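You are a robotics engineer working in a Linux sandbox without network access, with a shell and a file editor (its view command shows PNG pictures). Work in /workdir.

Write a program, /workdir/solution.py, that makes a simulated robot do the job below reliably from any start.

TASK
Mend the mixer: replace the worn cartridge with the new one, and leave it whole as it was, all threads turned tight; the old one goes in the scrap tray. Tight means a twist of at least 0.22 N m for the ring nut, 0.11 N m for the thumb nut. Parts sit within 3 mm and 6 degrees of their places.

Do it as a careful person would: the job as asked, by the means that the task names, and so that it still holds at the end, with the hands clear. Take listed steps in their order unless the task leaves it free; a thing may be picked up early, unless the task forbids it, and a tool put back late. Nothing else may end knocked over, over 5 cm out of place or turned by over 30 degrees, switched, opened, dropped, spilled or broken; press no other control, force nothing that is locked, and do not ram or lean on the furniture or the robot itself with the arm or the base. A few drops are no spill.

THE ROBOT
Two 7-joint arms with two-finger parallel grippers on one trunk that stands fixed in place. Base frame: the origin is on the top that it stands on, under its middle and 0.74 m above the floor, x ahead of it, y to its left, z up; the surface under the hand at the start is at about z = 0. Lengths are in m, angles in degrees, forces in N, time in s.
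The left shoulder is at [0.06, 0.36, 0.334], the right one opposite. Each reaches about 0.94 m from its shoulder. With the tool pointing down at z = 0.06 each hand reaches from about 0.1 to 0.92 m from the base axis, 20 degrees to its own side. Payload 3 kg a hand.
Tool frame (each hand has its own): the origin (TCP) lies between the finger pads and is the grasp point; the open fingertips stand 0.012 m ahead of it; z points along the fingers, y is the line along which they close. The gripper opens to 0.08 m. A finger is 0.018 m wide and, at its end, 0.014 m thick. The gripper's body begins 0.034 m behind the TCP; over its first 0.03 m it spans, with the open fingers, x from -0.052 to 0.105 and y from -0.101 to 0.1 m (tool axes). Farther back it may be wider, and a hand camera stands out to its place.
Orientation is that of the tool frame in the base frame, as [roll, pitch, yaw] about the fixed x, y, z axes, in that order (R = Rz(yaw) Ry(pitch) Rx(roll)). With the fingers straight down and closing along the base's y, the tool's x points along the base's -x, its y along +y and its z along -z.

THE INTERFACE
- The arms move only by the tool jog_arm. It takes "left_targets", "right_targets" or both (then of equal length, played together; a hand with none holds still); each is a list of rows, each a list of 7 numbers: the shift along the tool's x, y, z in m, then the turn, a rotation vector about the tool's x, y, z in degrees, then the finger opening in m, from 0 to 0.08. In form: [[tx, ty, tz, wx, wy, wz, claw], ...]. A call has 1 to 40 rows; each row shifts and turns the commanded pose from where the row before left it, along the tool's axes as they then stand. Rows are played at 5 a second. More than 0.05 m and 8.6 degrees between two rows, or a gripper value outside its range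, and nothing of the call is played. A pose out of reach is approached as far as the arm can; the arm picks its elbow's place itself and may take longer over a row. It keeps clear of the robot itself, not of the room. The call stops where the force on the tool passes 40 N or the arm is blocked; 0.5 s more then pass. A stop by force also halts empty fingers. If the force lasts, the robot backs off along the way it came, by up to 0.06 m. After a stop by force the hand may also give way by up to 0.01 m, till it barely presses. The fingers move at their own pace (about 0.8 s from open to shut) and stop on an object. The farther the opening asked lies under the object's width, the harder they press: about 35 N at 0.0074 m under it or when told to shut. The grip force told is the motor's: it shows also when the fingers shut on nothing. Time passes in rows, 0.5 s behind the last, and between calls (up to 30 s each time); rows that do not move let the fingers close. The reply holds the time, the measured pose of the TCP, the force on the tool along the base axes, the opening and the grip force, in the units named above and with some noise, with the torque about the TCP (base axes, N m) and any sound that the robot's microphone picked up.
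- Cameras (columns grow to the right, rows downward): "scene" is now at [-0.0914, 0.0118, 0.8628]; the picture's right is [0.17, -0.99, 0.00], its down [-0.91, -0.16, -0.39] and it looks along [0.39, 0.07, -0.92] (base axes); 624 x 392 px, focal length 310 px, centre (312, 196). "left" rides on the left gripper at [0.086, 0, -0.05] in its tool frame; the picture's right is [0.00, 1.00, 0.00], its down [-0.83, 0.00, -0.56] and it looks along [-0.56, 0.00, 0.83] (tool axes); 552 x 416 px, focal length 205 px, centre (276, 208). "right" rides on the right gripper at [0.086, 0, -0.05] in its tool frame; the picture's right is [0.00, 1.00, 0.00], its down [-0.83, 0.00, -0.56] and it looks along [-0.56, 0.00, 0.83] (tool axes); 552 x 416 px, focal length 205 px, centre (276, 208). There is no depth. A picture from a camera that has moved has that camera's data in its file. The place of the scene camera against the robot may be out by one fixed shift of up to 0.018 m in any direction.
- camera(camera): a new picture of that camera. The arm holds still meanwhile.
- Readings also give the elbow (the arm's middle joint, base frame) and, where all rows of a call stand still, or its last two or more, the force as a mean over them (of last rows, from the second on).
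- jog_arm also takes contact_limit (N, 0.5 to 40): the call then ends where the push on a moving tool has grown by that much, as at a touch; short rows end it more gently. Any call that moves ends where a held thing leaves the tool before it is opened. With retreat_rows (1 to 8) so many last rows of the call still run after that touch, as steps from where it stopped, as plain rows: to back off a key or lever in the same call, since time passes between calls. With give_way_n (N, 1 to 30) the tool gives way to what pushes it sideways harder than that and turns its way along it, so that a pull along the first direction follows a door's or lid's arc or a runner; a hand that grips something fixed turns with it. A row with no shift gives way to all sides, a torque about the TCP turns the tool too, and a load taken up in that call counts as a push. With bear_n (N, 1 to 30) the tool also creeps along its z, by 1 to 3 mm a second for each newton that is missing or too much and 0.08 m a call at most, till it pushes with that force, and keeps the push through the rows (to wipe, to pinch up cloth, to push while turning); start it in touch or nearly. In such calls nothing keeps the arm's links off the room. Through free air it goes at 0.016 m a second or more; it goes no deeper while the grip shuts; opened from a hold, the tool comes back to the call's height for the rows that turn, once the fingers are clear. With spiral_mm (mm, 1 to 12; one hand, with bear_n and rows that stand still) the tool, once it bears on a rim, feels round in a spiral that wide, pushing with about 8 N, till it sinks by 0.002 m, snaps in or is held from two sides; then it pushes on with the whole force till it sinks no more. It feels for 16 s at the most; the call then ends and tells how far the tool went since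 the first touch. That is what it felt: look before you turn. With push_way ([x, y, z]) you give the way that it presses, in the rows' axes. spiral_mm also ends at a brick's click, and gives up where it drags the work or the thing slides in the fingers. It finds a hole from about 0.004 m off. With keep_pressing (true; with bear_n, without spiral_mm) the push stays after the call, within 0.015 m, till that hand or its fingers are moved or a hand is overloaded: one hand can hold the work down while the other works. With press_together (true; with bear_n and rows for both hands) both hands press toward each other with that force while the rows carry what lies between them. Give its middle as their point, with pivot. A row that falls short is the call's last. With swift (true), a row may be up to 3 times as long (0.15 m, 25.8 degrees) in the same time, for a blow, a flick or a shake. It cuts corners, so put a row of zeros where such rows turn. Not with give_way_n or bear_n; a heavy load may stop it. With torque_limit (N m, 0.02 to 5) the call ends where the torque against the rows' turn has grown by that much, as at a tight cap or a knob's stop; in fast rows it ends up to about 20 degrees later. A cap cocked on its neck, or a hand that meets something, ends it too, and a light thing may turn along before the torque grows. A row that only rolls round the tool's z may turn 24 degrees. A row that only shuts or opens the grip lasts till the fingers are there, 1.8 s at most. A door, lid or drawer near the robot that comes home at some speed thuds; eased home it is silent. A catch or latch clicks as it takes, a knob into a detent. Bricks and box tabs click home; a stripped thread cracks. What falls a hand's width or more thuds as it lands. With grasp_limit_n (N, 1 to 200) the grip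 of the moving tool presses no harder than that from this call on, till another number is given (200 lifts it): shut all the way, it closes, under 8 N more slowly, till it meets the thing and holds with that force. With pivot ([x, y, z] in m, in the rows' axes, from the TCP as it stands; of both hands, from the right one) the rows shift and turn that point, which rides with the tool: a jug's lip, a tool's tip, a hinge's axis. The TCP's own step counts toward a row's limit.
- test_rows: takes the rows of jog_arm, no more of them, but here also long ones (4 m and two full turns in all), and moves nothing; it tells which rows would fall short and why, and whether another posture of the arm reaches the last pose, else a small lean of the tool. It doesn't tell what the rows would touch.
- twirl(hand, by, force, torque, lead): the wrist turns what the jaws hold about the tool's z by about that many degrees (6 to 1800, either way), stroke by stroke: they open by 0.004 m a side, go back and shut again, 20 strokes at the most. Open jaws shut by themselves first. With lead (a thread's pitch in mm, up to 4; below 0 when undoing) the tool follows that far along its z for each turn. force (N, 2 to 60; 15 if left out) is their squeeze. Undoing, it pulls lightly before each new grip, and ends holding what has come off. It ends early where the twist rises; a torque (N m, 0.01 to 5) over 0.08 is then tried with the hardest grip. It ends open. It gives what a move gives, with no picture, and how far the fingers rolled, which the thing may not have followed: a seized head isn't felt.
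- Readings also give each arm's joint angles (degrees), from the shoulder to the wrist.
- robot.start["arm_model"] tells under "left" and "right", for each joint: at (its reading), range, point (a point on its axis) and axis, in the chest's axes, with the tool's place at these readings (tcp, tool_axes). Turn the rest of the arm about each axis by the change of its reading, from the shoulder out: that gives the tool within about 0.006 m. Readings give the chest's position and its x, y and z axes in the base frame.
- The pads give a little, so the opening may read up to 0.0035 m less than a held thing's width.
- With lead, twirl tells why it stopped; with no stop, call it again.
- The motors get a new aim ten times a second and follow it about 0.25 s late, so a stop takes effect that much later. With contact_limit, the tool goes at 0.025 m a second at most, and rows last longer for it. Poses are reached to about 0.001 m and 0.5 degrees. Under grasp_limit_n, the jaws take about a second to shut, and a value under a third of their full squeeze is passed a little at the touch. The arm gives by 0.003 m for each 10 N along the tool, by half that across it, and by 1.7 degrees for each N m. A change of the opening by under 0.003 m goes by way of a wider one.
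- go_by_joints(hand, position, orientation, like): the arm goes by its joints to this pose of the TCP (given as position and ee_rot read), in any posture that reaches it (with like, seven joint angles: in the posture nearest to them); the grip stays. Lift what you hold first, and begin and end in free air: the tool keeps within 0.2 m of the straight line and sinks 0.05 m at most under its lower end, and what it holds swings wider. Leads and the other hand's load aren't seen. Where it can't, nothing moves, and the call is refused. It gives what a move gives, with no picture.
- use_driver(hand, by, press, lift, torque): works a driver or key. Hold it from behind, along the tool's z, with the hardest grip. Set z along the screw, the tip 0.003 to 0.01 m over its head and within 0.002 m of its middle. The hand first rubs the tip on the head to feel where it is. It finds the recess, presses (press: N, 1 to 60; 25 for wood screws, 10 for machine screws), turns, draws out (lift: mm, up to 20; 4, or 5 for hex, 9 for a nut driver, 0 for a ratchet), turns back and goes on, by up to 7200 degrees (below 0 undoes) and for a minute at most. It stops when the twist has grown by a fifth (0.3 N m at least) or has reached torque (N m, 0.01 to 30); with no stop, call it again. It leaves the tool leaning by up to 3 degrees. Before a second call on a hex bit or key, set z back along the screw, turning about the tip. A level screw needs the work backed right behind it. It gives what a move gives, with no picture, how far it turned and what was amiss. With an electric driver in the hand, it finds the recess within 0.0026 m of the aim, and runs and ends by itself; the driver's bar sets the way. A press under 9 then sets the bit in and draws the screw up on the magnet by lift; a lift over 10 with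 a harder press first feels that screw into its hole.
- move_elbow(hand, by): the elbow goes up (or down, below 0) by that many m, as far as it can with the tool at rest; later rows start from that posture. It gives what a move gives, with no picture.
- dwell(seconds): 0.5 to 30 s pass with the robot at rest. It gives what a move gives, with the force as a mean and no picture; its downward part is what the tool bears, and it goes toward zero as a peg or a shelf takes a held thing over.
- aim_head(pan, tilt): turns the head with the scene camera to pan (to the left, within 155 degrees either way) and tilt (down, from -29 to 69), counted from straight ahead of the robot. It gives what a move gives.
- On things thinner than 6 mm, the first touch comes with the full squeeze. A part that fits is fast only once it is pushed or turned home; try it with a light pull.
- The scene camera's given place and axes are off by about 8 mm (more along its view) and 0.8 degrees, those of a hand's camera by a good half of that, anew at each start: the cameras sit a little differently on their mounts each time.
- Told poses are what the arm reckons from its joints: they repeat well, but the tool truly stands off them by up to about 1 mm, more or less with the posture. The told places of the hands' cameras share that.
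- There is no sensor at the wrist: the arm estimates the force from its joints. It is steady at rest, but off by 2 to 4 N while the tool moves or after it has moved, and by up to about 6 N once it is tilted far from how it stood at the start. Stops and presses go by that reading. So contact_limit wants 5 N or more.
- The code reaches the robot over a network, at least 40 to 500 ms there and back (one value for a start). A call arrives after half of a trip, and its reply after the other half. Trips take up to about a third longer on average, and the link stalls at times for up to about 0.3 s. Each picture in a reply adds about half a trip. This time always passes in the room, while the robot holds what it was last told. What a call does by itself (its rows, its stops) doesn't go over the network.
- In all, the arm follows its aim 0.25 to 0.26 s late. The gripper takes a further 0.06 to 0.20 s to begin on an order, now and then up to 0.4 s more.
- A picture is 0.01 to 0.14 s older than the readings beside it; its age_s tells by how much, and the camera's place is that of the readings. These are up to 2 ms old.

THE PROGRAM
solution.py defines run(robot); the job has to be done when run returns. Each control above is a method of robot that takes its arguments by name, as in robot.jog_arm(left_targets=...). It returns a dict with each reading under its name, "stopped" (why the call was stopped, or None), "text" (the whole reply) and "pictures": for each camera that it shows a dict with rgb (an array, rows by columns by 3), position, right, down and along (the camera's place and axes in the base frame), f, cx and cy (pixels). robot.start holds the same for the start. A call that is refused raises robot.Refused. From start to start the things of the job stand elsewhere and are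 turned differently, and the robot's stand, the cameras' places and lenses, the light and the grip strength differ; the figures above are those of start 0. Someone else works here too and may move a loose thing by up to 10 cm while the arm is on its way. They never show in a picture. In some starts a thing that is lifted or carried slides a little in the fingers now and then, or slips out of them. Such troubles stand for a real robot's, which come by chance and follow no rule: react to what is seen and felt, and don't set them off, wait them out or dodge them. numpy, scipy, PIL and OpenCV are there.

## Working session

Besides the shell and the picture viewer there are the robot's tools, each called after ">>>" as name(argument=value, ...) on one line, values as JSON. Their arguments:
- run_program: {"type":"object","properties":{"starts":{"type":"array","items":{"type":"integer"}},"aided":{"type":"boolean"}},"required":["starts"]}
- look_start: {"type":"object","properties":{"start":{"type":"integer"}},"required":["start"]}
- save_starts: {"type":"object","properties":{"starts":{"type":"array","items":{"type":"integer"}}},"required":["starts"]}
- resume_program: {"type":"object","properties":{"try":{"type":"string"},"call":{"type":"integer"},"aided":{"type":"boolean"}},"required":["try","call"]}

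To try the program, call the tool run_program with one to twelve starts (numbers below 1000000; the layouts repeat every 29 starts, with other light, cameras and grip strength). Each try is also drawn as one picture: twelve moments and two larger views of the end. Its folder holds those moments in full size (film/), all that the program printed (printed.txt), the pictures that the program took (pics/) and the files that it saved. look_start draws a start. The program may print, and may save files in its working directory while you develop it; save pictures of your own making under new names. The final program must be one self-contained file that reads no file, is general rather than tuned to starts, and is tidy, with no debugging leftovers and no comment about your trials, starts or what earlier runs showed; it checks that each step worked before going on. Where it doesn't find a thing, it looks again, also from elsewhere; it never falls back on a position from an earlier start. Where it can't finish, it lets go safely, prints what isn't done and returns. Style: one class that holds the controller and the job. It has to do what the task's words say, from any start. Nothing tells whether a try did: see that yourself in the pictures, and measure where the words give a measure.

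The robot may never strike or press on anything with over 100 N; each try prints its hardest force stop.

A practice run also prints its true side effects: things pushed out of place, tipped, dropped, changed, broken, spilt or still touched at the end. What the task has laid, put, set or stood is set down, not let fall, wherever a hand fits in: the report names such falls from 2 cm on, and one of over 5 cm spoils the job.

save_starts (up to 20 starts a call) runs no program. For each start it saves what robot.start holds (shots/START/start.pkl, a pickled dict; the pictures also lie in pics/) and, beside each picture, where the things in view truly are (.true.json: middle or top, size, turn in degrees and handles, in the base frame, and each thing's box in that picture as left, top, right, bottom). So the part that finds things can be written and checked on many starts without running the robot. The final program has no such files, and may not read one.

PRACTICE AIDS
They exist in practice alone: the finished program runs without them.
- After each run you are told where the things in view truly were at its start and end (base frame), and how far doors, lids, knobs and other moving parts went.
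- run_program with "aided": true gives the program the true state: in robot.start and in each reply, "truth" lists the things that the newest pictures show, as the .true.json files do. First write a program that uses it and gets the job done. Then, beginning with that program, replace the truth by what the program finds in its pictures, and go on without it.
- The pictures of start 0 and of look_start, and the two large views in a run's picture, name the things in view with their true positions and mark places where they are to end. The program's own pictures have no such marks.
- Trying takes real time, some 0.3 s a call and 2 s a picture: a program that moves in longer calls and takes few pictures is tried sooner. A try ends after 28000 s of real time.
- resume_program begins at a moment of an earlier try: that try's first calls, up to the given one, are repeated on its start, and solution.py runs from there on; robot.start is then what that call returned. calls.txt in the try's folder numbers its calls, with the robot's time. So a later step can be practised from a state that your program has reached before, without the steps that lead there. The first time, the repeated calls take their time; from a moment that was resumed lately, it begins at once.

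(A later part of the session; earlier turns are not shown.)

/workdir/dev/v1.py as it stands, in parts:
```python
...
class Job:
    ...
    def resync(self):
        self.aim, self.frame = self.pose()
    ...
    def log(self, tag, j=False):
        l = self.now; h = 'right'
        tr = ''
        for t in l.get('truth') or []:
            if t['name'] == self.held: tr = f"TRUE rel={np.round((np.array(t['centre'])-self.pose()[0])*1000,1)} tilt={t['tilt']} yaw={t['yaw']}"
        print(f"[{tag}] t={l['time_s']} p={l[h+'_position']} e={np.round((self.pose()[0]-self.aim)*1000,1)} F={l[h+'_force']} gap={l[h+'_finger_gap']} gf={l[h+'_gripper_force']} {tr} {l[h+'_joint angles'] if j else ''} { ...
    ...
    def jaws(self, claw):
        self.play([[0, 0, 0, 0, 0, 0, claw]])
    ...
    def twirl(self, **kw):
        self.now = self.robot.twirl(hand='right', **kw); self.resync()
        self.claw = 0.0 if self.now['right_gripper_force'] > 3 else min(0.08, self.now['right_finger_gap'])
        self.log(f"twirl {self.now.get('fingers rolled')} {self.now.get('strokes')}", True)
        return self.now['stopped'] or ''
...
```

>>> run_program(starts=[1,8], aided=true)

```text
start 1: the program crashed; ended at 13 s after 8 calls; force stops 0; side effects: none; picture: runs/020_start1/film.png
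truly, at the start (base frame, m): new cartridge middle [0.315, 0.185, 0.04], turned 5.0 degrees; dome cover middle [0.372, 0.08, 0.123], turned -90.0 degrees; mixer handle middle [0.339, 0.08, 0.156], turned -90.0 degrees; thumb nut middle [0.372, 0.08, 0.174], turned -90.0 degrees; scrap top [0.407, -0.203, 0.004], turned 179.0 degrees; leaflet middle [0.538, 0.189, 0.133], turned -83.0 degrees; scrap tray middle [0.407, -0.203, 0.014], turned 179.0 degrees
truly, at the end (base frame, m): new cartridge middle [0.315, 0.185, 0.04], turned 5.0 degrees; dome cover middle [0.372, 0.08, 0.123], turned -90.0 degrees; mixer handle middle [0.339, 0.08, 0.156], turned -90.0 degrees; thumb nut middle [0.372, 0.08, 0.174], turned -90.0 degrees; leaflet middle [0.538, 0.189, 0.133], turned -83.0 degrees
[9.2, -41.2, -28.0, 123.1, -18.0, 94.4, -13.9] [-0.0859, 0.4229, 0.62]
Traceback (most recent call last):
  File "solution.py", line 281, in run
    try: j.run()
         ~~~~~^^
  File "solution.py", line 266, in run
    self.travel([*self.axis, z], yaw); self.shot(f'cal{yaw}')
    ~~~~~~~~~~~^^^^^^^^^^^^^^^^^^^^^^
  File "solution.py", line 100, in travel
    y0 = self.yaw()
  File "solution.py", line 38, in yaw
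    return y + 360 * round((self.natural(self.aim) - self.now['right_joint angles'][6] - y) / 360)
                                                     ~~~~~~~~^^^^^^^^^^^^^^^^^^^^^^
KeyError: 'right_joint angles'

start 8: the program crashed; ended at 17 s after 8 calls; force stops 0; side effects: none; picture: runs/020_start8/film.png
truly, at the start (base frame, m): new cartridge middle [0.474, 0.044, 0.04], turned 83.0 degrees; dome cover middle [0.372, 0.08, 0.123], turned -90.0 degrees; mixer handle middle [0.339, 0.08, 0.156], turned -90.0 degrees; thumb nut middle [0.372, 0.08, 0.174], turned -90.0 degrees; scrap top [0.176, -0.147, 0.004], turned -83.0 degrees; leaflet middle [0.641, 0.091, 0.133], turned -96.0 degrees
truly, at the end (base frame, m): new cartridge middle [0.474, 0.044, 0.04], turned 83.0 degrees; dome cover middle [0.372, 0.08, 0.123], turned -90.0 degrees; mixer handle middle [0.339, 0.08, 0.156], turned -90.0 degrees; thumb nut middle [0.372, 0.08, 0.174], turned -90.0 degrees; scrap top [0.176, -0.147, 0.004], turned -83.0 degrees; scrap tray middle [0.176, -0.147, 0.014], turned -83.0 degrees
[9.5, -41.3, -28.1, 123.2, -18.3, 94.3, -14.0] [-0.0851, 0.4238, 0.6201]
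Traceback (most recent call last):
  File "solution.py", line 281, in run
    try: j.run()
         ~~~~~^^
  File "solution.py", line 266, in run
    self.travel([*self.axis, z], yaw); self.shot(f'cal{yaw}')
    ~~~~~~~~~~~^^^^^^^^^^^^^^^^^^^^^^
  File "solution.py", line 100, in travel
    y0 = self.yaw()
  File "solution.py", line 38, in yaw
    return y + 360 * round((self.natural(self.aim) - self.now['right_joint angles'][6] - y) / 360)
                                                     ~~~~~~~~^^^^^^^^^^^^^^^^^^^^^^
KeyError: 'right_joint angles'
```

```bash
cd /workdir; ls -d runs/* | tail -2
```

```text
runs/020_start1
runs/020_start8
```

```bash
cd /workdir && ls && ls runs | tail -8 && cat dev/v1.py
```

```text
dev
mm.py
mont.py
ortho.py
pics
runs
shots
solution.py
start0
tab.py
014_start0
015_start0
016_start0
017_start0
018_start0
019_start0
020_start1
020_start8
import numpy as np, cv2, pickle
from scipy.spatial.transform import Rotation
np.set_printoptions(precision=4, suppress=True, linewidth=200)

SHOULDER = np.array([0.06, -0.36])
PARTS = {
    'thumb nut': dict(seat=0.165, height=0.017, width=0.025, grip=0.0145, mouth=0.173),
    'mixer handle': dict(seat=0.143, height=0.022, width=0.043, grip=0.0145, mouth=0.173),
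    'dome cover': dict(seat=0.105, height=0.036, width=0.048, grip=0.0355, mouth=0.173),
    'ring nut': dict(seat=0.1075, height=0.0245, width=0.041, grip=0.028, mouth=0.173),
    'worn cartridge': dict(seat=0.094, height=0.079, width=0.008, grip=0.056, mouth=0.117),
    'new cartridge': dict(seat=0.094, height=0.079, width=0.008, grip=0.056, mouth=0.117),
}
class Trouble(Exception): pass
def upright(yaw):
    return Rotation.from_euler('xyz', [180, 0, 180 + yaw], degrees=True).as_matrix()
def heading(deg):
    return np.array([np.cos(np.radians(deg)), np.sin(np.radians(deg))])
def posts(a, b, radius, top):
    n = int(np.linalg.norm(np.subtract(b, a)) / max(radius, 0.015)) + 2
    return np.c_[np.linspace(a, b, n), np.full(n, radius), np.full(n, top)]

class Job:
    def __init__(self, robot):
        self.robot = robot; self.now = robot.start
        self.resync(); self.claw = 0.08; self.held = None; self.n = 0
        self.shapes = {'robot': np.array([[0, 0, 0.06, 0.14], [-0.04, 0, 0.035, 0.9], [0.06, 0.36, 0.1, 0.9], [0.06, -0.36, 0.1, 0.3]])}
        self.where = {}; self.seen = {}
    def pose(self):
        return np.array(self.now['right_position']), Rotation.from_euler('xyz', self.now['right_ee_rot'], degrees=True).as_matrix()
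    def resync(self):
        self.aim, self.frame = self.pose()
    def natural(self, xy):
        d = np.asarray(xy[:2]) - SHOULDER
        return np.degrees(np.arctan2(d[1], d[0]))
    def yaw(self):
        y = np.degrees(np.arctan2(-self.frame[1, 0], -self.frame[0, 0]))
        return y + 360 * round((self.natural(self.aim) - self.now['right_joint angles'][6] - y) / 360)
    def log(self, tag, j=False):
        l = self.now; h = 'right'
        tr = ''
        for t in l.get('truth') or []:
            if t['name'] == self.held: tr = f"TRUE rel={np.round((np.array(t['centre'])-self.pose()[0])*1000,1)} tilt={t['tilt']} yaw={t['yaw']}"
        print(f"[{tag}] t={l['time_s']} p={l[h+'_position']} e={np.round((self.pose()[0]-self.aim)*1000,1)} F={l[h+'_force']} gap={l[h+'_finger_gap']} gf={l[h+'_gripper_force']} {tr} {l[h+'_joint angles'] if j else ''} {l.get('heard') or ''} {(l['stopped'] or '')[:150]}")
    def play(self, rows, **kw):
        for i in range(0, len(rows), 40):
            part = [[float(v) for v in r] for r in rows[i:i + 40]]
            self.now = self.robot.jog_arm(right_targets=part, **kw)
            self.claw = part[-1][6]
            for r in part:
                self.aim = self.aim + self.frame @ r[:3]
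                self.frame = self.frame @ Rotation.from_rotvec(r[3:6], degrees=True).as_matrix()
            why = self.now['stopped']
            if why and 'contact_limit' in kw and 'row\'s line' in why:
                self.aim[2] = self.pose()[0][2]
                return why
            if why or 'bear_n' in kw:
                self.resync()
                if why: self.log('STOP', True); print(why)
                return why
    def rows(self, way, step=0.03, claw=None):
        p0, R0, out = self.aim, self.frame, []
        for p, R in way:
            turn = Rotation.from_matrix(R0.T @ R).as_rotvec(degrees=True)
            n = int(max(np.linalg.norm(p - p0) / step, np.linalg.norm(turn) / 8)) + 1
            for i in range(n):
                Ri = R0 @ Rotation.from_rotvec(turn * i / n, degrees=True).as_matrix()
                out.append([*Ri.T @ (p - p0) / n, *turn / n, self.claw if claw is None else claw])
            p0, R0 = p, R
        return out
    def line(self, p, R=None, step=0.03, claw=None, **kw):
        return self.play(self.rows([(np.array(p, float), self.frame if R is None else R)], step, claw), **kw)
    def vert(self, z, step=0.03, **kw):
        return self.line([*self.aim[:2], z], step=step, **kw)
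    def jaws(self, claw):
        self.play([[0, 0, 0, 0, 0, 0, claw]])
    def hand(self, xy, yaw, claw):
        half = claw / 2
        own = [[0, y, 0.036, 0.034] for y in (-0.07, -0.035, 0, 0.035, 0.07)]
        own += [[0.086, 0, 0.028, 0.028], [0.05, 0, 0.025, 0.034], [-0.028, 0, 0.028, 0.04], [0, 0, 0.06, 0.1]]
        own += [[0, s * (half + 0.007), 0.012, -0.012] for s in (-1, 1)] + [[0, s * (half + 0.016), 0.016, 0.008] for s in (-1, 1)]
        if self.held:
            part = PARTS[self.held]
            own.append([0, 0, max(part['width'], 0.025) / 2, -part['grip']])
            if self.held == 'mixer handle':
                own += [[x, 0, 0.017, -part['grip']] for x in (0.03, 0.05, 0.073)]
        own = np.array(own)
        own[:, :2] = xy + own[:, :2] @ upright(yaw)[:2, :2].T
        return np.vstack([own, [*(xy - 0.088 * heading(self.natural(xy))), 0.065, 0.14]])
    def gaps(self, xy, yaw, claw, skip=()):
        own = self.hand(np.asarray(xy), yaw, claw)
        room = np.vstack([v for k, v in self.shapes.items() if k not in skip and k != self.held])
        gap = np.linalg.norm(own[:, None, :2] - room[None, :, :2], axis=2) - own[:, None, 2] - room[None, :, 2]
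        return gap, room[None, :, 3] - own[:, None, 3]
    def clearance(self, p, yaw, claw, skip=()):
        gap, floor = self.gaps(p[:2], yaw, claw, skip)
        return np.maximum(gap, 2 * (p[2] - floor)).min()
    def travel(self, p, yaw, claw=None):
        p = np.array(p, float); claw = self.claw if claw is None else claw
        y0 = self.yaw()
        n = int(max(np.linalg.norm(p[:2] - self.aim[:2]) / 0.028, abs(yaw - y0) / 7.9)) + 2
        xys, yaws = np.linspace(self.aim[:2], p[:2], n), np.linspace(y0, yaw, n)
        need = []
        for xy, y in zip(xys, yaws):
            gap, floor = self.gaps(xy, y, max(claw, self.now['right_finger_gap']), ['robot'])
            need.append(max(floor[gap < 0.025].max(initial=0) + 0.014, 0.035 + (PARTS[self.held]['grip'] if self.held else 0.012)))
        need = np.maximum(need[:-1], need[1:])
        level = np.minimum(np.maximum.accumulate(np.r_[self.aim[2], need])[1:], np.maximum.accumulate(np.r_[p[2], need[::-1]])[1:][::-1])
        way, z = [], self.aim[2]
        for i, h in enumerate(level):
            if abs(h - z) > 1e-4: way.append((np.r_[xys[i], h], upright(yaws[i])))
            way.append((np.r_[xys[i + 1], h], upright(yaws[i + 1]))); z = h
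        way.append((p, upright(yaw)))
        why = self.play(self.rows(way, claw=claw))
        if why: raise Trouble(why)
        if np.linalg.norm(self.pose()[0] - p) > 0.004: self.log('SHORT', True); raise Trouble('short')
    def trim(self):
        p, R = self.pose(); want, frame = self.aim, self.frame
        if np.linalg.norm(p - want) > 0.0006 or np.degrees(Rotation.from_matrix(R.T @ frame).magnitude()) > 0.4:
            self.aim = (want + 3 * p) / 4; self.frame = R
            self.line(want, frame)
    def shot(self, name, cam='right'):
        self.now = self.robot.camera(camera=cam)
        p = self.now['pictures'][cam]; self.n += 1
        d = {k: v for k, v in p.items() if k != 'rgb'}
        d.update(png=cv2.imencode('.png', p['rgb'][:, :, ::-1])[1], truth=self.now.get('truth'), held=self.held, read={k: v for k, v in self.now.items() if k not in ('pictures', 'text', 'truth')})
        pickle.dump(d, open(f"v{self.n:03d}_{name.replace(' ', '')}.pkl", 'wb'))
        for t in self.now.get('truth') or []: self.note(t)
        return p
    def note(self, t):
        name = t['name']; c = np.array(t.get('centre', t.get('top'))); a = t['yaw']
        if name == 'scrap tray' or name == self.held: return
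        if name == 'mixer handle':
            c = c + np.r_[0.033 * heading(a + 90), 0]
        old = self.seen.get(name)
        if old is not None and np.linalg.norm(old - c) > 0.004 and (name in self.where): print('MOVED', name, old, c, t['yaw'], t.get('tilt'), 'at', self.now['time_s'])
        self.seen[name] = c
        if name == 'leaflet':
            u, v = heading(a), heading(a + 90)
            self.shapes[name] = np.vstack([posts(c[:2] + s * v - 0.205 * u, c[:2] + s * v + 0.205 * u, 0.008, 0.268 * (1 - abs(s) / 0.105)) for s in np.arange(-0.09, 0.091, 0.015)])
        elif name == 'scrap':
            u, v = heading(a), heading(a + 90)
            self.shapes[name] = np.vstack([posts(c[:2] + s * u - 0.06 * v, c[:2] + s * u + 0.06 * v, 0.018, 0.029) for s in np.linspace(-0.05, 0.05, 5)])
        elif c[2] < 0.06:
            self.place(name, c[:2], a + 90)
        else: return
        self.where[name] = (c[:2], a + 90, t.get('tilt', 0))
    def place(self, name, xy, yaw):
        part = PARTS[name]
        s = posts(xy, xy, max(part['width'], 0.025) / 2, part['height'] + 0.004)
        if name == 'mixer handle': s = np.vstack([s, posts(xy, xy - 0.073 * heading(yaw), 0.017, 0.027)])
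        self.shapes[name] = s
    def mixer_shape(self, top, lever):
        m = self.axis
        s = [posts(m, m, 0.025, top), posts(m, m - [0.115, 0], 0.018, 0.1)] + [posts(m + [x, -0.055], m + [x, 0.055], 0.02, 0.016) for x in (-0.035, 0, 0.035)]
        if lever: s.append(posts(m, m - [0.075, 0], 0.017, 0.17))
        self.shapes['mixer'] = np.vstack(s)
    def opening(self, name): return max(PARTS[name]['width'], 0.014) + 0.02
    def best_yaw(self, p, claw, skip, yaws=None):
        nat = self.natural(p)
        yaws = [y for y in (np.arange(-120, 300, 10) if yaws is None else yaws) if -95 < y - nat < 185]
        score = [min(self.clearance(p, y, claw, skip), 0.03) - 2e-5 * abs(y) for y in yaws]
        return yaws[int(np.argmax(score))], max(score)
    def park_spot(self, name):
        best = None
        self.shapes['later'] = np.array([[*self.where['scrap'][0], 0.05, 0.085]])
        for x in np.arange(0.16, 0.58, 0.02):
            for y in np.arange(-0.32, 0.33, 0.02):
                xy = np.array([x, y])
                if not 0.34 < np.linalg.norm(xy - SHOULDER) < 0.72: continue
                c = self.clearance(np.r_[xy, min(PARTS[name]['grip'], 0.02)], 0, self.opening(name))
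                s = min(c, 0.04) - 0.04 * np.linalg.norm(xy - self.axis) - 0.03 * max(0, y - self.axis[1])
                if best is None or s > best[0]: best = (s, xy, c)
        del self.shapes['later']
        print('park', name, best)
        return best[1]
    def grab(self, name):
        self.jaws(0.0); self.held = name; self.log('grab ' + name)
        if abs(self.now['right_finger_gap'] - PARTS[name]['width'] + 0.001) > 0.0025: raise Trouble('grip')
    def twirl(self, **kw):
        self.now = self.robot.twirl(hand='right', **kw); self.resync()
        self.claw = 0.0 if self.now['right_gripper_force'] > 3 else min(0.08, self.now['right_finger_gap'])
        self.log(f"twirl {self.now.get('fingers rolled')} {self.now.get('strokes')}", True)
        return self.now['stopped'] or ''
    def set_down(self, name, xy, floor=0.0, yaw=0, lean=0):
        g = PARTS[name]['grip'] + floor
        R = upright(yaw)
        if lean:
            a = heading(self.natural(xy) + 90)
            R = Rotation.from_rotvec(np.r_[a, 0] * lean, degrees=True).as_matrix() @ R
            self.travel([*(xy + 0.05 * heading(self.natural(xy))), g + 0.045], yaw)
            self.line([*xy, g + 0.045], R)
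        else:
            self.travel([*xy, g + 0.045], yaw)
        self.shot('down_' + name); self.log('over spot', True)
        self.vert(g + 0.012)
        self.vert(g - 0.01, 0.002, contact_limit=5); self.log('put')
        self.jaws(self.opening(name)); self.held = None; self.where.pop(name, None)
        self.vert(g + 0.045)
        if lean: self.line([*(xy + 0.05 * heading(self.natural(xy))), g + 0.06], upright(yaw))
        self.shot('left_' + name); print('   parked', self.where.get(name), xy)
    def take_off(self, name):
        part = PARTS[name]
        self.travel([*self.axis, 0.205], 0, self.opening(name)); self.trim(); self.shot('on_' + name)
        z = max(part['seat'] + part['grip'], 0.1402)
        self.vert(z + 0.008); self.trim(); self.vert(z, 0.003, contact_limit=8)
        self.grab(name); self.shot('grip_' + name)
        if name == 'thumb nut':
            self.twirl(by=-1500, force=30, lead=-1.0)
        if name == 'ring nut':
            self.twirl(by=-840, force=30, lead=-1.5)
            self.line([*self.axis, 0.1402], upright(self.yaw()), 0.002, contact_limit=8)
            self.twirl(by=-700, force=30, lead=-1.5)
        self.jaws(0.0)
        self.vert(self.aim[2] + 0.008, 0.002); self.log('pull')
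        if self.vert(part['mouth'] + part['grip'] + 0.016, 0.01): raise Trouble('lift')
        self.shot('off_' + name); self.log('lifted')
        self.mixer_shape(0.118 if 'cart' in name else 0.174, name == 'thumb nut')
    def pick(self, name):
        part = PARTS[name]; claw = self.opening(name)
        for k in range(4):
            xy, a, tilt = self.where[name]
            if tilt > 10: raise Trouble('tipped ' + name)
            yaw, c = self.best_yaw(np.r_[xy, part['grip']], claw, [name], [a, a - 360, a + 360] if name == 'mixer handle' else None)
            print('pick', name, xy, yaw, c)
            if k == 0:
                self.travel([*xy, 0.2], yaw, claw); self.shot('far_' + name)
                if np.linalg.norm(self.where[name][0] - xy) > 0.003: continue
            self.travel([*xy, part['height'] + 0.035], yaw, claw); self.trim(); self.shot('near_' + name)
            if np.linalg.norm(self.where[name][0] - xy) < 0.003: break
        self.vert(part['grip'], 0.005, contact_limit=8)
        self.grab(name); self.shot('grip2_' + name); self.shapes.pop(name); self.where.pop(name)
        if self.vert(part['grip'] + 0.04): raise Trouble('lift')
        self.shot('up_' + name); self.log('lifted')
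    def fit(self, name):
        part = PARTS[name]
        self.travel([*self.axis, part['mouth'] + part['grip'] + 0.012], 0); self.trim(); self.shot('over_' + name); self.log('over', True)
        home = part['seat'] + part['grip'] + {'thumb nut': 0.003, 'ring nut': 0.0045}.get(name, 0)
        for k in range(3):
            self.vert(home - 0.003, 0.003, contact_limit=7); self.log('in %.1f' % (1000 * (self.pose()[0][2] - home)))
            if self.pose()[0][2] < home + 0.003: break
            self.play([[0, 0, 0, 0, 0, 0, 0]] * 5, bear_n=10, spiral_mm=3); self.log('spiral'); print(self.now['text'].split('\n')[-3:])
        self.shot('in_' + name)
        if name in ('dome cover', 'mixer handle', 'new cartridge'):
            self.play([[0, 0, 0, 0, 0, 0, 0]] * 4, bear_n=14); self.log('press')
        if name == 'ring nut':
            self.jaws(0.05); self.vert(0.1448)
            self.twirl(by=1300, force=25, torque=0.35, lead=1.5)
        if name == 'thumb nut':
            self.twirl(by=1300, force=20, torque=0.18, lead=1.0)
        if 'nut' in name:
            self.jaws(0.0); y = self.yaw()
            self.play([[0, 0, 0, 0, 0, 1.5, 0]] * 15, torque_limit=0.4 if name == 'ring nut' else 0.2); print('proof', y - self.yaw())
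        self.jaws(self.opening(name)); self.held = None
        self.mixer_shape(0.183 if name == 'thumb nut' else 0.174, name in ('thumb nut', 'mixer handle'))
        self.vert(0.205 if name != 'thumb nut' else 0.215); self.shot('done_' + name)
    def run(self):
        for t in self.now['truth']: self.note(t)
        self.axis = self.seen['thumb nut'][:2]; self.mixer_shape(0.183, True)
        self.now = self.robot.go_by_joints(hand='left', position=[0.36, 0.56, 0.52], orientation=[180, 0, 180], like=[0, -30, -35, 125, -20, 85, -25])
        print(self.now['left_joint angles'], self.now['left_elbow'])
        self.line([0.30, -0.10, 0.36], upright(0)); self.shot('over1')
        self.line([0.30, 0.10, 0.36], upright(0)); self.shot('over2')
        self.line([0.22, 0.05, 0.36], upright(90)); self.line([0.22, 0.05, 0.36], upright(180)); self.shot('over3')
        for yaw, z in ((180, 0.27), (180, 0.21), (90, 0.21), (0, 0.21), (0, 0.27)):
            self.travel([*self.axis, z], yaw); self.shot(f'cal{yaw}')
        for name in ('thumb nut', 'mixer handle', 'dome cover', 'ring nut'):
            self.take_off(name); self.set_down(name, self.park_spot(name))
            if name == 'thumb nut':
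                for yaw, z in ((0, 0.25), (90, 0.2), (180, 0.2)):
                    self.travel([*self.axis, z], yaw); self.shot(f'calb{yaw}')
        self.take_off('worn cartridge')
        xy = self.where['scrap'][0]; d = np.linalg.norm(xy - SHOULDER)
        xy = xy + np.clip(0.32 - d, 0, 0.03) * heading(self.natural(xy)); d = np.linalg.norm(xy - SHOULDER)
        self.set_down('worn cartridge', xy, 0.004, 0, max(0, (0.315 - d) / 0.21 * 57))
        for name in ('new cartridge', 'ring nut', 'dome cover', 'mixer handle', 'thumb nut'):
            self.pick(name); self.fit(name)
        self.vert(0.33); self.shot('end')
def run(robot):
    j = Job(robot)
    try: j.run()
    except Trouble as e:
        print('TROUBLE', e); j.now = robot.dwell(seconds=2); j.resync(); j.held = None
        j.vert(max(j.aim[2], 0.25)); j.shot('trouble'); print(j.now['truth']); j.shot('trouble_scene', 'scene')
```

```bash
cd /workdir && python3 - <<'E'
s=open('dev/v1.py').read()
s=s.replace("self.now = self.robot.camera(camera=cam)\n","r = self.robot.camera(camera=cam); self.now = {**self.now, 'heard': None, 'stopped': None, **r}\n        if self.n == 0: print(list(r))\n")
open('dev/v1.py','w').write(s)
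E
cp dev/v1.py solution.py
```

```text
(no output)
```

>>> run_program(starts=[1,8], aided=true)

```text
start 1: the program ran to its end; ended at 114 s after 34 calls; force stops 2, the hardest at 46 N; side effects: mx finial is still touched; picture: runs/021_start1/film.png
truly, at the start (base frame, m): new cartridge middle [0.315, 0.185, 0.04], turned 5.0 degrees; dome cover middle [0.372, 0.08, 0.123], turned -90.0 degrees; mixer handle middle [0.339, 0.08, 0.156], turned -90.0 degrees; thumb nut middle [0.372, 0.08, 0.174], turned -90.0 degrees; scrap top [0.407, -0.203, 0.004], turned 179.0 degrees; leaflet middle [0.538, 0.189, 0.133], turned -83.0 degrees; scrap tray middle [0.407, -0.203, 0.014], turned 179.0 degrees
truly, at the end (base frame, m): new cartridge middle [0.315, 0.185, 0.04], turned 5.0 degrees; dome cover middle [0.372, 0.08, 0.123], turned -90.0 degrees; mixer handle middle [0.339, 0.08, 0.156], turned -90.0 degrees; thumb nut middle [0.372, 0.08, 0.176], turned 161.0 degrees; scrap top [0.407, -0.203, 0.004], turned 179.0 degrees; leaflet middle [0.538, 0.189, 0.133], turned -83.0 degrees; scrap tray middle [0.407, -0.203, 0.014], turned 179.0 degrees
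.2, 123.3, -18.1, 94.1, -14.1] [-0.0862, 0.4242, 0.6189]
['stopped', 'text', 'taken', 'truth', 'pictures']
[grab thumb nut] t=31.9 p=[0.3718, 0.08, 0.1793] e=[-0.2  0.  -0.2] F=[0.5, 2.3, 0.0] gap=0.0242 gf=33.5 TRUE rel=[ 0.2  0.  -5.3] tilt=0 yaw=-90.0   
[twirl -971.0 7] t=106.2 p=[0.3722, 0.0805, 0.1821] e=[0. 0. 0.] F=[0.2, 0.4, -0.4] gap=0.0382 gf=0.0 TRUE rel=[-0.2 -0.5 -6.1] tilt=0 yaw=161.0 [12.8, 14.7, 41.9, 128.5, -14.8, 41.4, -185.2]  
[pull] t=108.9 p=[0.3722, 0.0804, 0.1823] e=[ 0.  -0.1 -7.8] F=[5.3, 7.7, -19.6] gap=0.0242 gf=33.4 TRUE rel=[-0.2 -0.4 -6.3] tilt=0 yaw=161.0   
[STOP] t=110.1 p=[0.3717, 0.0787, 0.1864] e=[0. 0. 0.] F=[-0.9, 0.3, -1.4] gap=0.0239 gf=32.3 TRUE rel=[  0.3   1.3 -10.4] tilt=0 yaw=161.0 [12.3, 14.0, 42.5, 128.4, -13.9, 42.4, -185.9]  stopped in row 2 (right hand): the force on the tool passed its limit at 44 N (the readings are from after the stop); the commanded pose is now the me
stopped in row 2 (right hand): the force on the tool passed its limit at 44 N (the readings are from after the stop); the commanded pose is now the measured one
TROUBLE lift
[STOP] t=113.6 p=[0.3716, 0.0786, 0.1864] e=[0. 0. 0.] F=[-0.3, 0.3, -1.0] gap=0.0239 gf=33.5  [12.2, 14.0, 42.6, 128.5, -13.9, 42.4, -185.9]  stopped in row 2 (right hand): the force on the tool passed its limit at 46 N (the readings are from after the stop); the commanded pose is now the me
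stopped in row 2 (right hand): the force on the tool passed its limit at 46 N (the readings are from after the stop); the commanded pose is now the measured one
[{'name': 'new cartridge', 'centre': [0.315, 0.185, 0.04], 'size': [0.025, 0.025, 0.079], 'yaw': 5.0, 'tilt': 0, 'foot_top_z': [0.0, 0.079]}, {'name': 'dome cover', 'centre': [0.372, 0.08, 0.123], 'size': [0.048, 0.048, 0.036], 'yaw': -90.0, 'tilt': 0, 'foot_top_z': [0.105, 0.141]}, {'name': 'mixer handle', 'centre': [0.339, 0.08, 0.156], 'size': [0.043, 0.109, 0.026], 'yaw': -90.0, 'tilt': 0, 'foot_top_z': [0.143, 0.169]}, {'name': 'thumb nut', 'centre': [0.372, 0.08, 0.176], 'size': [0.025, 0.025, 0.017], 'yaw': 161.0, 'tilt': 0, 'foot_top_z': [0.168, 0.185]}, {'name': 'scrap', 'top': [0.407, -0.203, 0.004], 'size': [0.124, 0.144], 'yaw': 179.0}, {'name': 'leaflet', 'centre': [0.538, 0.189, 0.133], 'size': [0.42, 0.193, 0.265], 'yaw': -83.0, 'tilt': 0, 'foot_top_z': [0.0, 0.265]}, {'name': 'scrap tray', 'centre': [0.407, -0.203, 0.014], 'size': [0.13, 0.15, 0.028], 'yaw': 179.0, 'tilt': 0, 'foot_top_z': [0.0, 0.028]}]

start 8: the program ran to its end; ended at 128 s after 33 calls; force stops 2, the hardest at 43 N; side effects: mx finial is still touched; picture: runs/021_start8/film.png
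truly, at the start (base frame, m): new cartridge middle [0.474, 0.044, 0.04], turned 83.0 degrees; dome cover middle [0.372, 0.08, 0.123], turned -90.0 degrees; mixer handle middle [0.339, 0.08, 0.156], turned -90.0 degrees; thumb nut middle [0.372, 0.08, 0.174], turned -90.0 degrees; scrap top [0.176, -0.147, 0.004], turned -83.0 degrees; leaflet middle [0.641, 0.091, 0.133], turned -96.0 degrees
truly, at the end (base frame, m): new cartridge middle [0.474, 0.044, 0.04], turned 83.0 degrees; dome cover middle [0.372, 0.08, 0.123], turned -90.0 degrees; mixer handle middle [0.339, 0.08, 0.156], turned -90.0 degrees; thumb nut middle [0.372, 0.08, 0.176], turned 164.0 degrees; scrap top [0.176, -0.147, 0.004], turned -83.0 degrees; leaflet middle [0.641, 0.091, 0.133], turned -96.0 degrees; scrap tray middle [0.176, -0.147, 0.014], turned -83.0 degrees
-28.1, 123.2, -18.3, 94.3, -14.0] [-0.0851, 0.4238, 0.6201]
['stopped', 'text', 'taken', 'truth', 'pictures']
[grab thumb nut] t=42.5 p=[0.3723, 0.08, 0.1796] e=[0.3 0.  0.1] F=[-0.8, 0.7, -0.5] gap=0.0241 gf=42.8 TRUE rel=[-0.3  0.  -5.6] tilt=0 yaw=-90.0   
[twirl -971.0 7] t=117.5 p=[0.3712, 0.0799, 0.183] e=[0. 0. 0.] F=[-1.4, 0.6, 0.5] gap=0.0382 gf=0.2 TRUE rel=[ 0.8  0.1 -7. ] tilt=0 yaw=162.0 [12.4, 14.3, 42.4, 129.0, -14.5, 40.9, -185.7]  
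[pull] t=120.8 p=[0.3712, 0.0798, 0.1831] e=[ 0.  -0.1 -7.9] F=[4.0, 8.3, -19.5] gap=0.024 gf=42.8 TRUE rel=[ 0.8  0.2 -7.1] tilt=0 yaw=162.0   
[STOP] t=122.3 p=[0.3709, 0.0787, 0.1867] e=[0. 0. 0.] F=[0.1, 1.5, -1.6] gap=0.0238 gf=43.4 TRUE rel=[  1.1   1.3 -10.7] tilt=0 yaw=162.0 [12.1, 13.7, 42.8, 129.0, -14.1, 41.6, -186.0]  stopped in row 2 (right hand): the force on the tool passed its limit at 40 N (the readings are from after the stop); the commanded pose is now the me
stopped in row 2 (right hand): the force on the tool passed its limit at 40 N (the readings are from after the stop); the commanded pose is now the measured one
TROUBLE lift
[STOP] t=126.5 p=[0.3709, 0.0786, 0.1868] e=[0. 0. 0.] F=[-1.0, 1.0, -2.7] gap=0.0236 gf=43.3  [12.0, 13.8, 42.9, 128.8, -14.0, 41.9, -186.0]  stopped in row 2 (right hand): the force on the tool passed its limit at 43 N (the readings are from after the stop); the commanded pose is now the me
stopped in row 2 (right hand): the force on the tool passed its limit at 43 N (the readings are from after the stop); the commanded pose is now the measured one
[{'name': 'new cartridge', 'centre': [0.474, 0.044, 0.04], 'size': [0.025, 0.025, 0.079], 'yaw': 83.0, 'tilt': 0, 'foot_top_z': [0.0, 0.079]}, {'name': 'dome cover', 'centre': [0.372, 0.08, 0.123], 'size': [0.048, 0.048, 0.036], 'yaw': -90.0, 'tilt': 0, 'foot_top_z': [0.105, 0.141]}, {'name': 'mixer handle', 'centre': [0.339, 0.08, 0.156], 'size': [0.043, 0.109, 0.026], 'yaw': -90.0, 'tilt': 0, 'foot_top_z': [0.143, 0.169]}, {'name': 'thumb nut', 'centre': [0.372, 0.08, 0.176], 'size': [0.025, 0.025, 0.017], 'yaw': 163.0, 'tilt': 0, 'foot_top_z': [0.168, 0.185]}, {'name': 'scrap', 'top': [0.176, -0.147, 0.004], 'size': [0.124, 0.144], 'yaw': -83.0}, {'name': 'leaflet', 'centre': [0.641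, 0.091, 0.133], 'size': [0.42, 0.193, 0.265], 'yaw': -96.0, 'tilt': 0, 'foot_top_z': [0.0, 0.265]}, {'name': 'scrap tray', 'centre': [0.176, -0.147, 0.014], 'size': [0.13, 0.15, 0.028], 'yaw': -83.0, 'tilt': 0, 'foot_top_z': [0.0, 0.028]}]
```

```bash
cd /workdir; cat runs/021_start1/calls.txt | cut -c1-250 | tail -12; grep -n "twirl" runs/0*/calls.txt | cut -c1-260 | sort -u -t: -k3 | head -20; grep -h -i "twirl\|strokes" runs/00[5-6]*/printed.txt | cut -c1-400 | head
```

```text
23 29.6 s jog_arm
24 30.8 s jog_arm
25 31.9 s jog_arm
26 32.0 s camera
27 106.2 s twirl
28 107.3 s jog_arm
29 108.9 s jog_arm
30 110.1 s jog_arm
31 112.7 s dwell
32 113.6 s jog_arm
33 113.7 s camera
34 113.8 s camera
runs/005_start0/calls.txt:10:10 59.6 s twirl
runs/008_start0/calls.txt:119:119 322.7 s twirl
runs/005_start0/calls.txt:12:12 94.2 s twirl
runs/008_start0/calls.txt:121:121 360.1 s twirl
runs/008_start0/calls.txt:123:123 397.7 s twirl
runs/008_start0/calls.txt:125:125 406.1 s twirl
runs/005_start0/calls.txt:14:14 126.5 s twirl
runs/012_start0/calls.txt:219:219 583.8 s twirl
runs/012_start0/calls.txt:221:221 613.3 s twirl
runs/012_start0/calls.txt:223:223 642.7 s twirl
runs/012_start0/calls.txt:225:225 666.3 s twirl
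runs/021_start8/calls.txt:26:26 117.5 s twirl
runs/021_start1/calls.txt:27:27 106.2 s twirl
runs/015_start0/calls.txt:279:279 829.1 s twirl
[twirl] t=59.6 p=[0.3218, 0.1301, 0.1817] rot=[179.3, -0.3, 178.7] F=[-0.3, -0.7, 0.0] T=[0.07, -0.06, -0.13] gap=0.0381 gf=0.1 stop=None j=[15.4, -20.7, 29.5, 163.7, 16.5, 36.4, 28.5]
   TEXT: stops so far: 1, the hardest at 40 N | fingers rolled: -360.0 | strokes: 5
[twirl] t=94.2 p=[0.3223, 0.1299, 0.1832] rot=[179.2, -0.5, 179.0] F=[-1.0, 0.7, 0.5] T=[0.06, -0.07, 0.01] gap=0.0381 gf=0.1 stop=None j=[16.4, -20.6, 28.1, 163.4, 15.6, 36.9, 29.3]
   TEXT: stops so far: 1, the hardest at 40 N | fingers rolled: -360.0 | strokes: 4
[twirl] t=126.5 p=[0.3215, 0.13, 0.1892] rot=[179.1, -0.2, 179.3] F=[0.4, -0.3, -0.6] T=[-0.02, 0.0, -0.13] gap=0.0243 gf=27.1 stop=it has come off its thread and is still held j=[16.4, -22.0, 28.4, 163.4, 15.9, 38.0, 29.5]
   TEXT: stops so far: 1, the hardest at 40 N | fingers rolled: -360.0 | strokes: 4 | stopped: it has come off its thread and is still held
```

```bash
cd /workdir && python3 - <<'E'
s=open('dev/v1.py').read()
s=s.replace("""        self.now = self.robot.twirl(hand='right', **kw); self.resync()
        self.claw = 0.0 if self.now['right_gripper_force'] > 3 else min(0.08, self.now['right_finger_gap'])
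        self.log(f"twirl {self.now.get('fingers rolled')} {self.now.get('strokes')}", True)
        return self.now['stopped'] or ''
""","""        left = kw.pop('by')
        while True:
            self.now = self.robot.twirl(hand='right', by=left, **kw); self.resync()
            self.claw = 0.0 if self.now['right_gripper_force'] > 3 else min(0.08, self.now['right_finger_gap'])
            self.log(f"twirl {self.now.get('fingers rolled')} {self.now.get('strokes')}", True)
            left -= self.now['fingers rolled']
            if self.now['stopped'] or abs(left) < 20: return self.now['stopped'] or ''
""")
s=s.replace("self.twirl(by=-1500, force=30, lead=-1.0)","self.twirl(by=-1700, force=30, lead=-1.0)")
s=s.replace("j.resync(); j.held = None\n","j.resync(); j.held = None; j.jaws(0.07)\n")
open('dev/v1.py','w').write(s)
E
cp dev/v1.py solution.py
```

```text
(no output)
```

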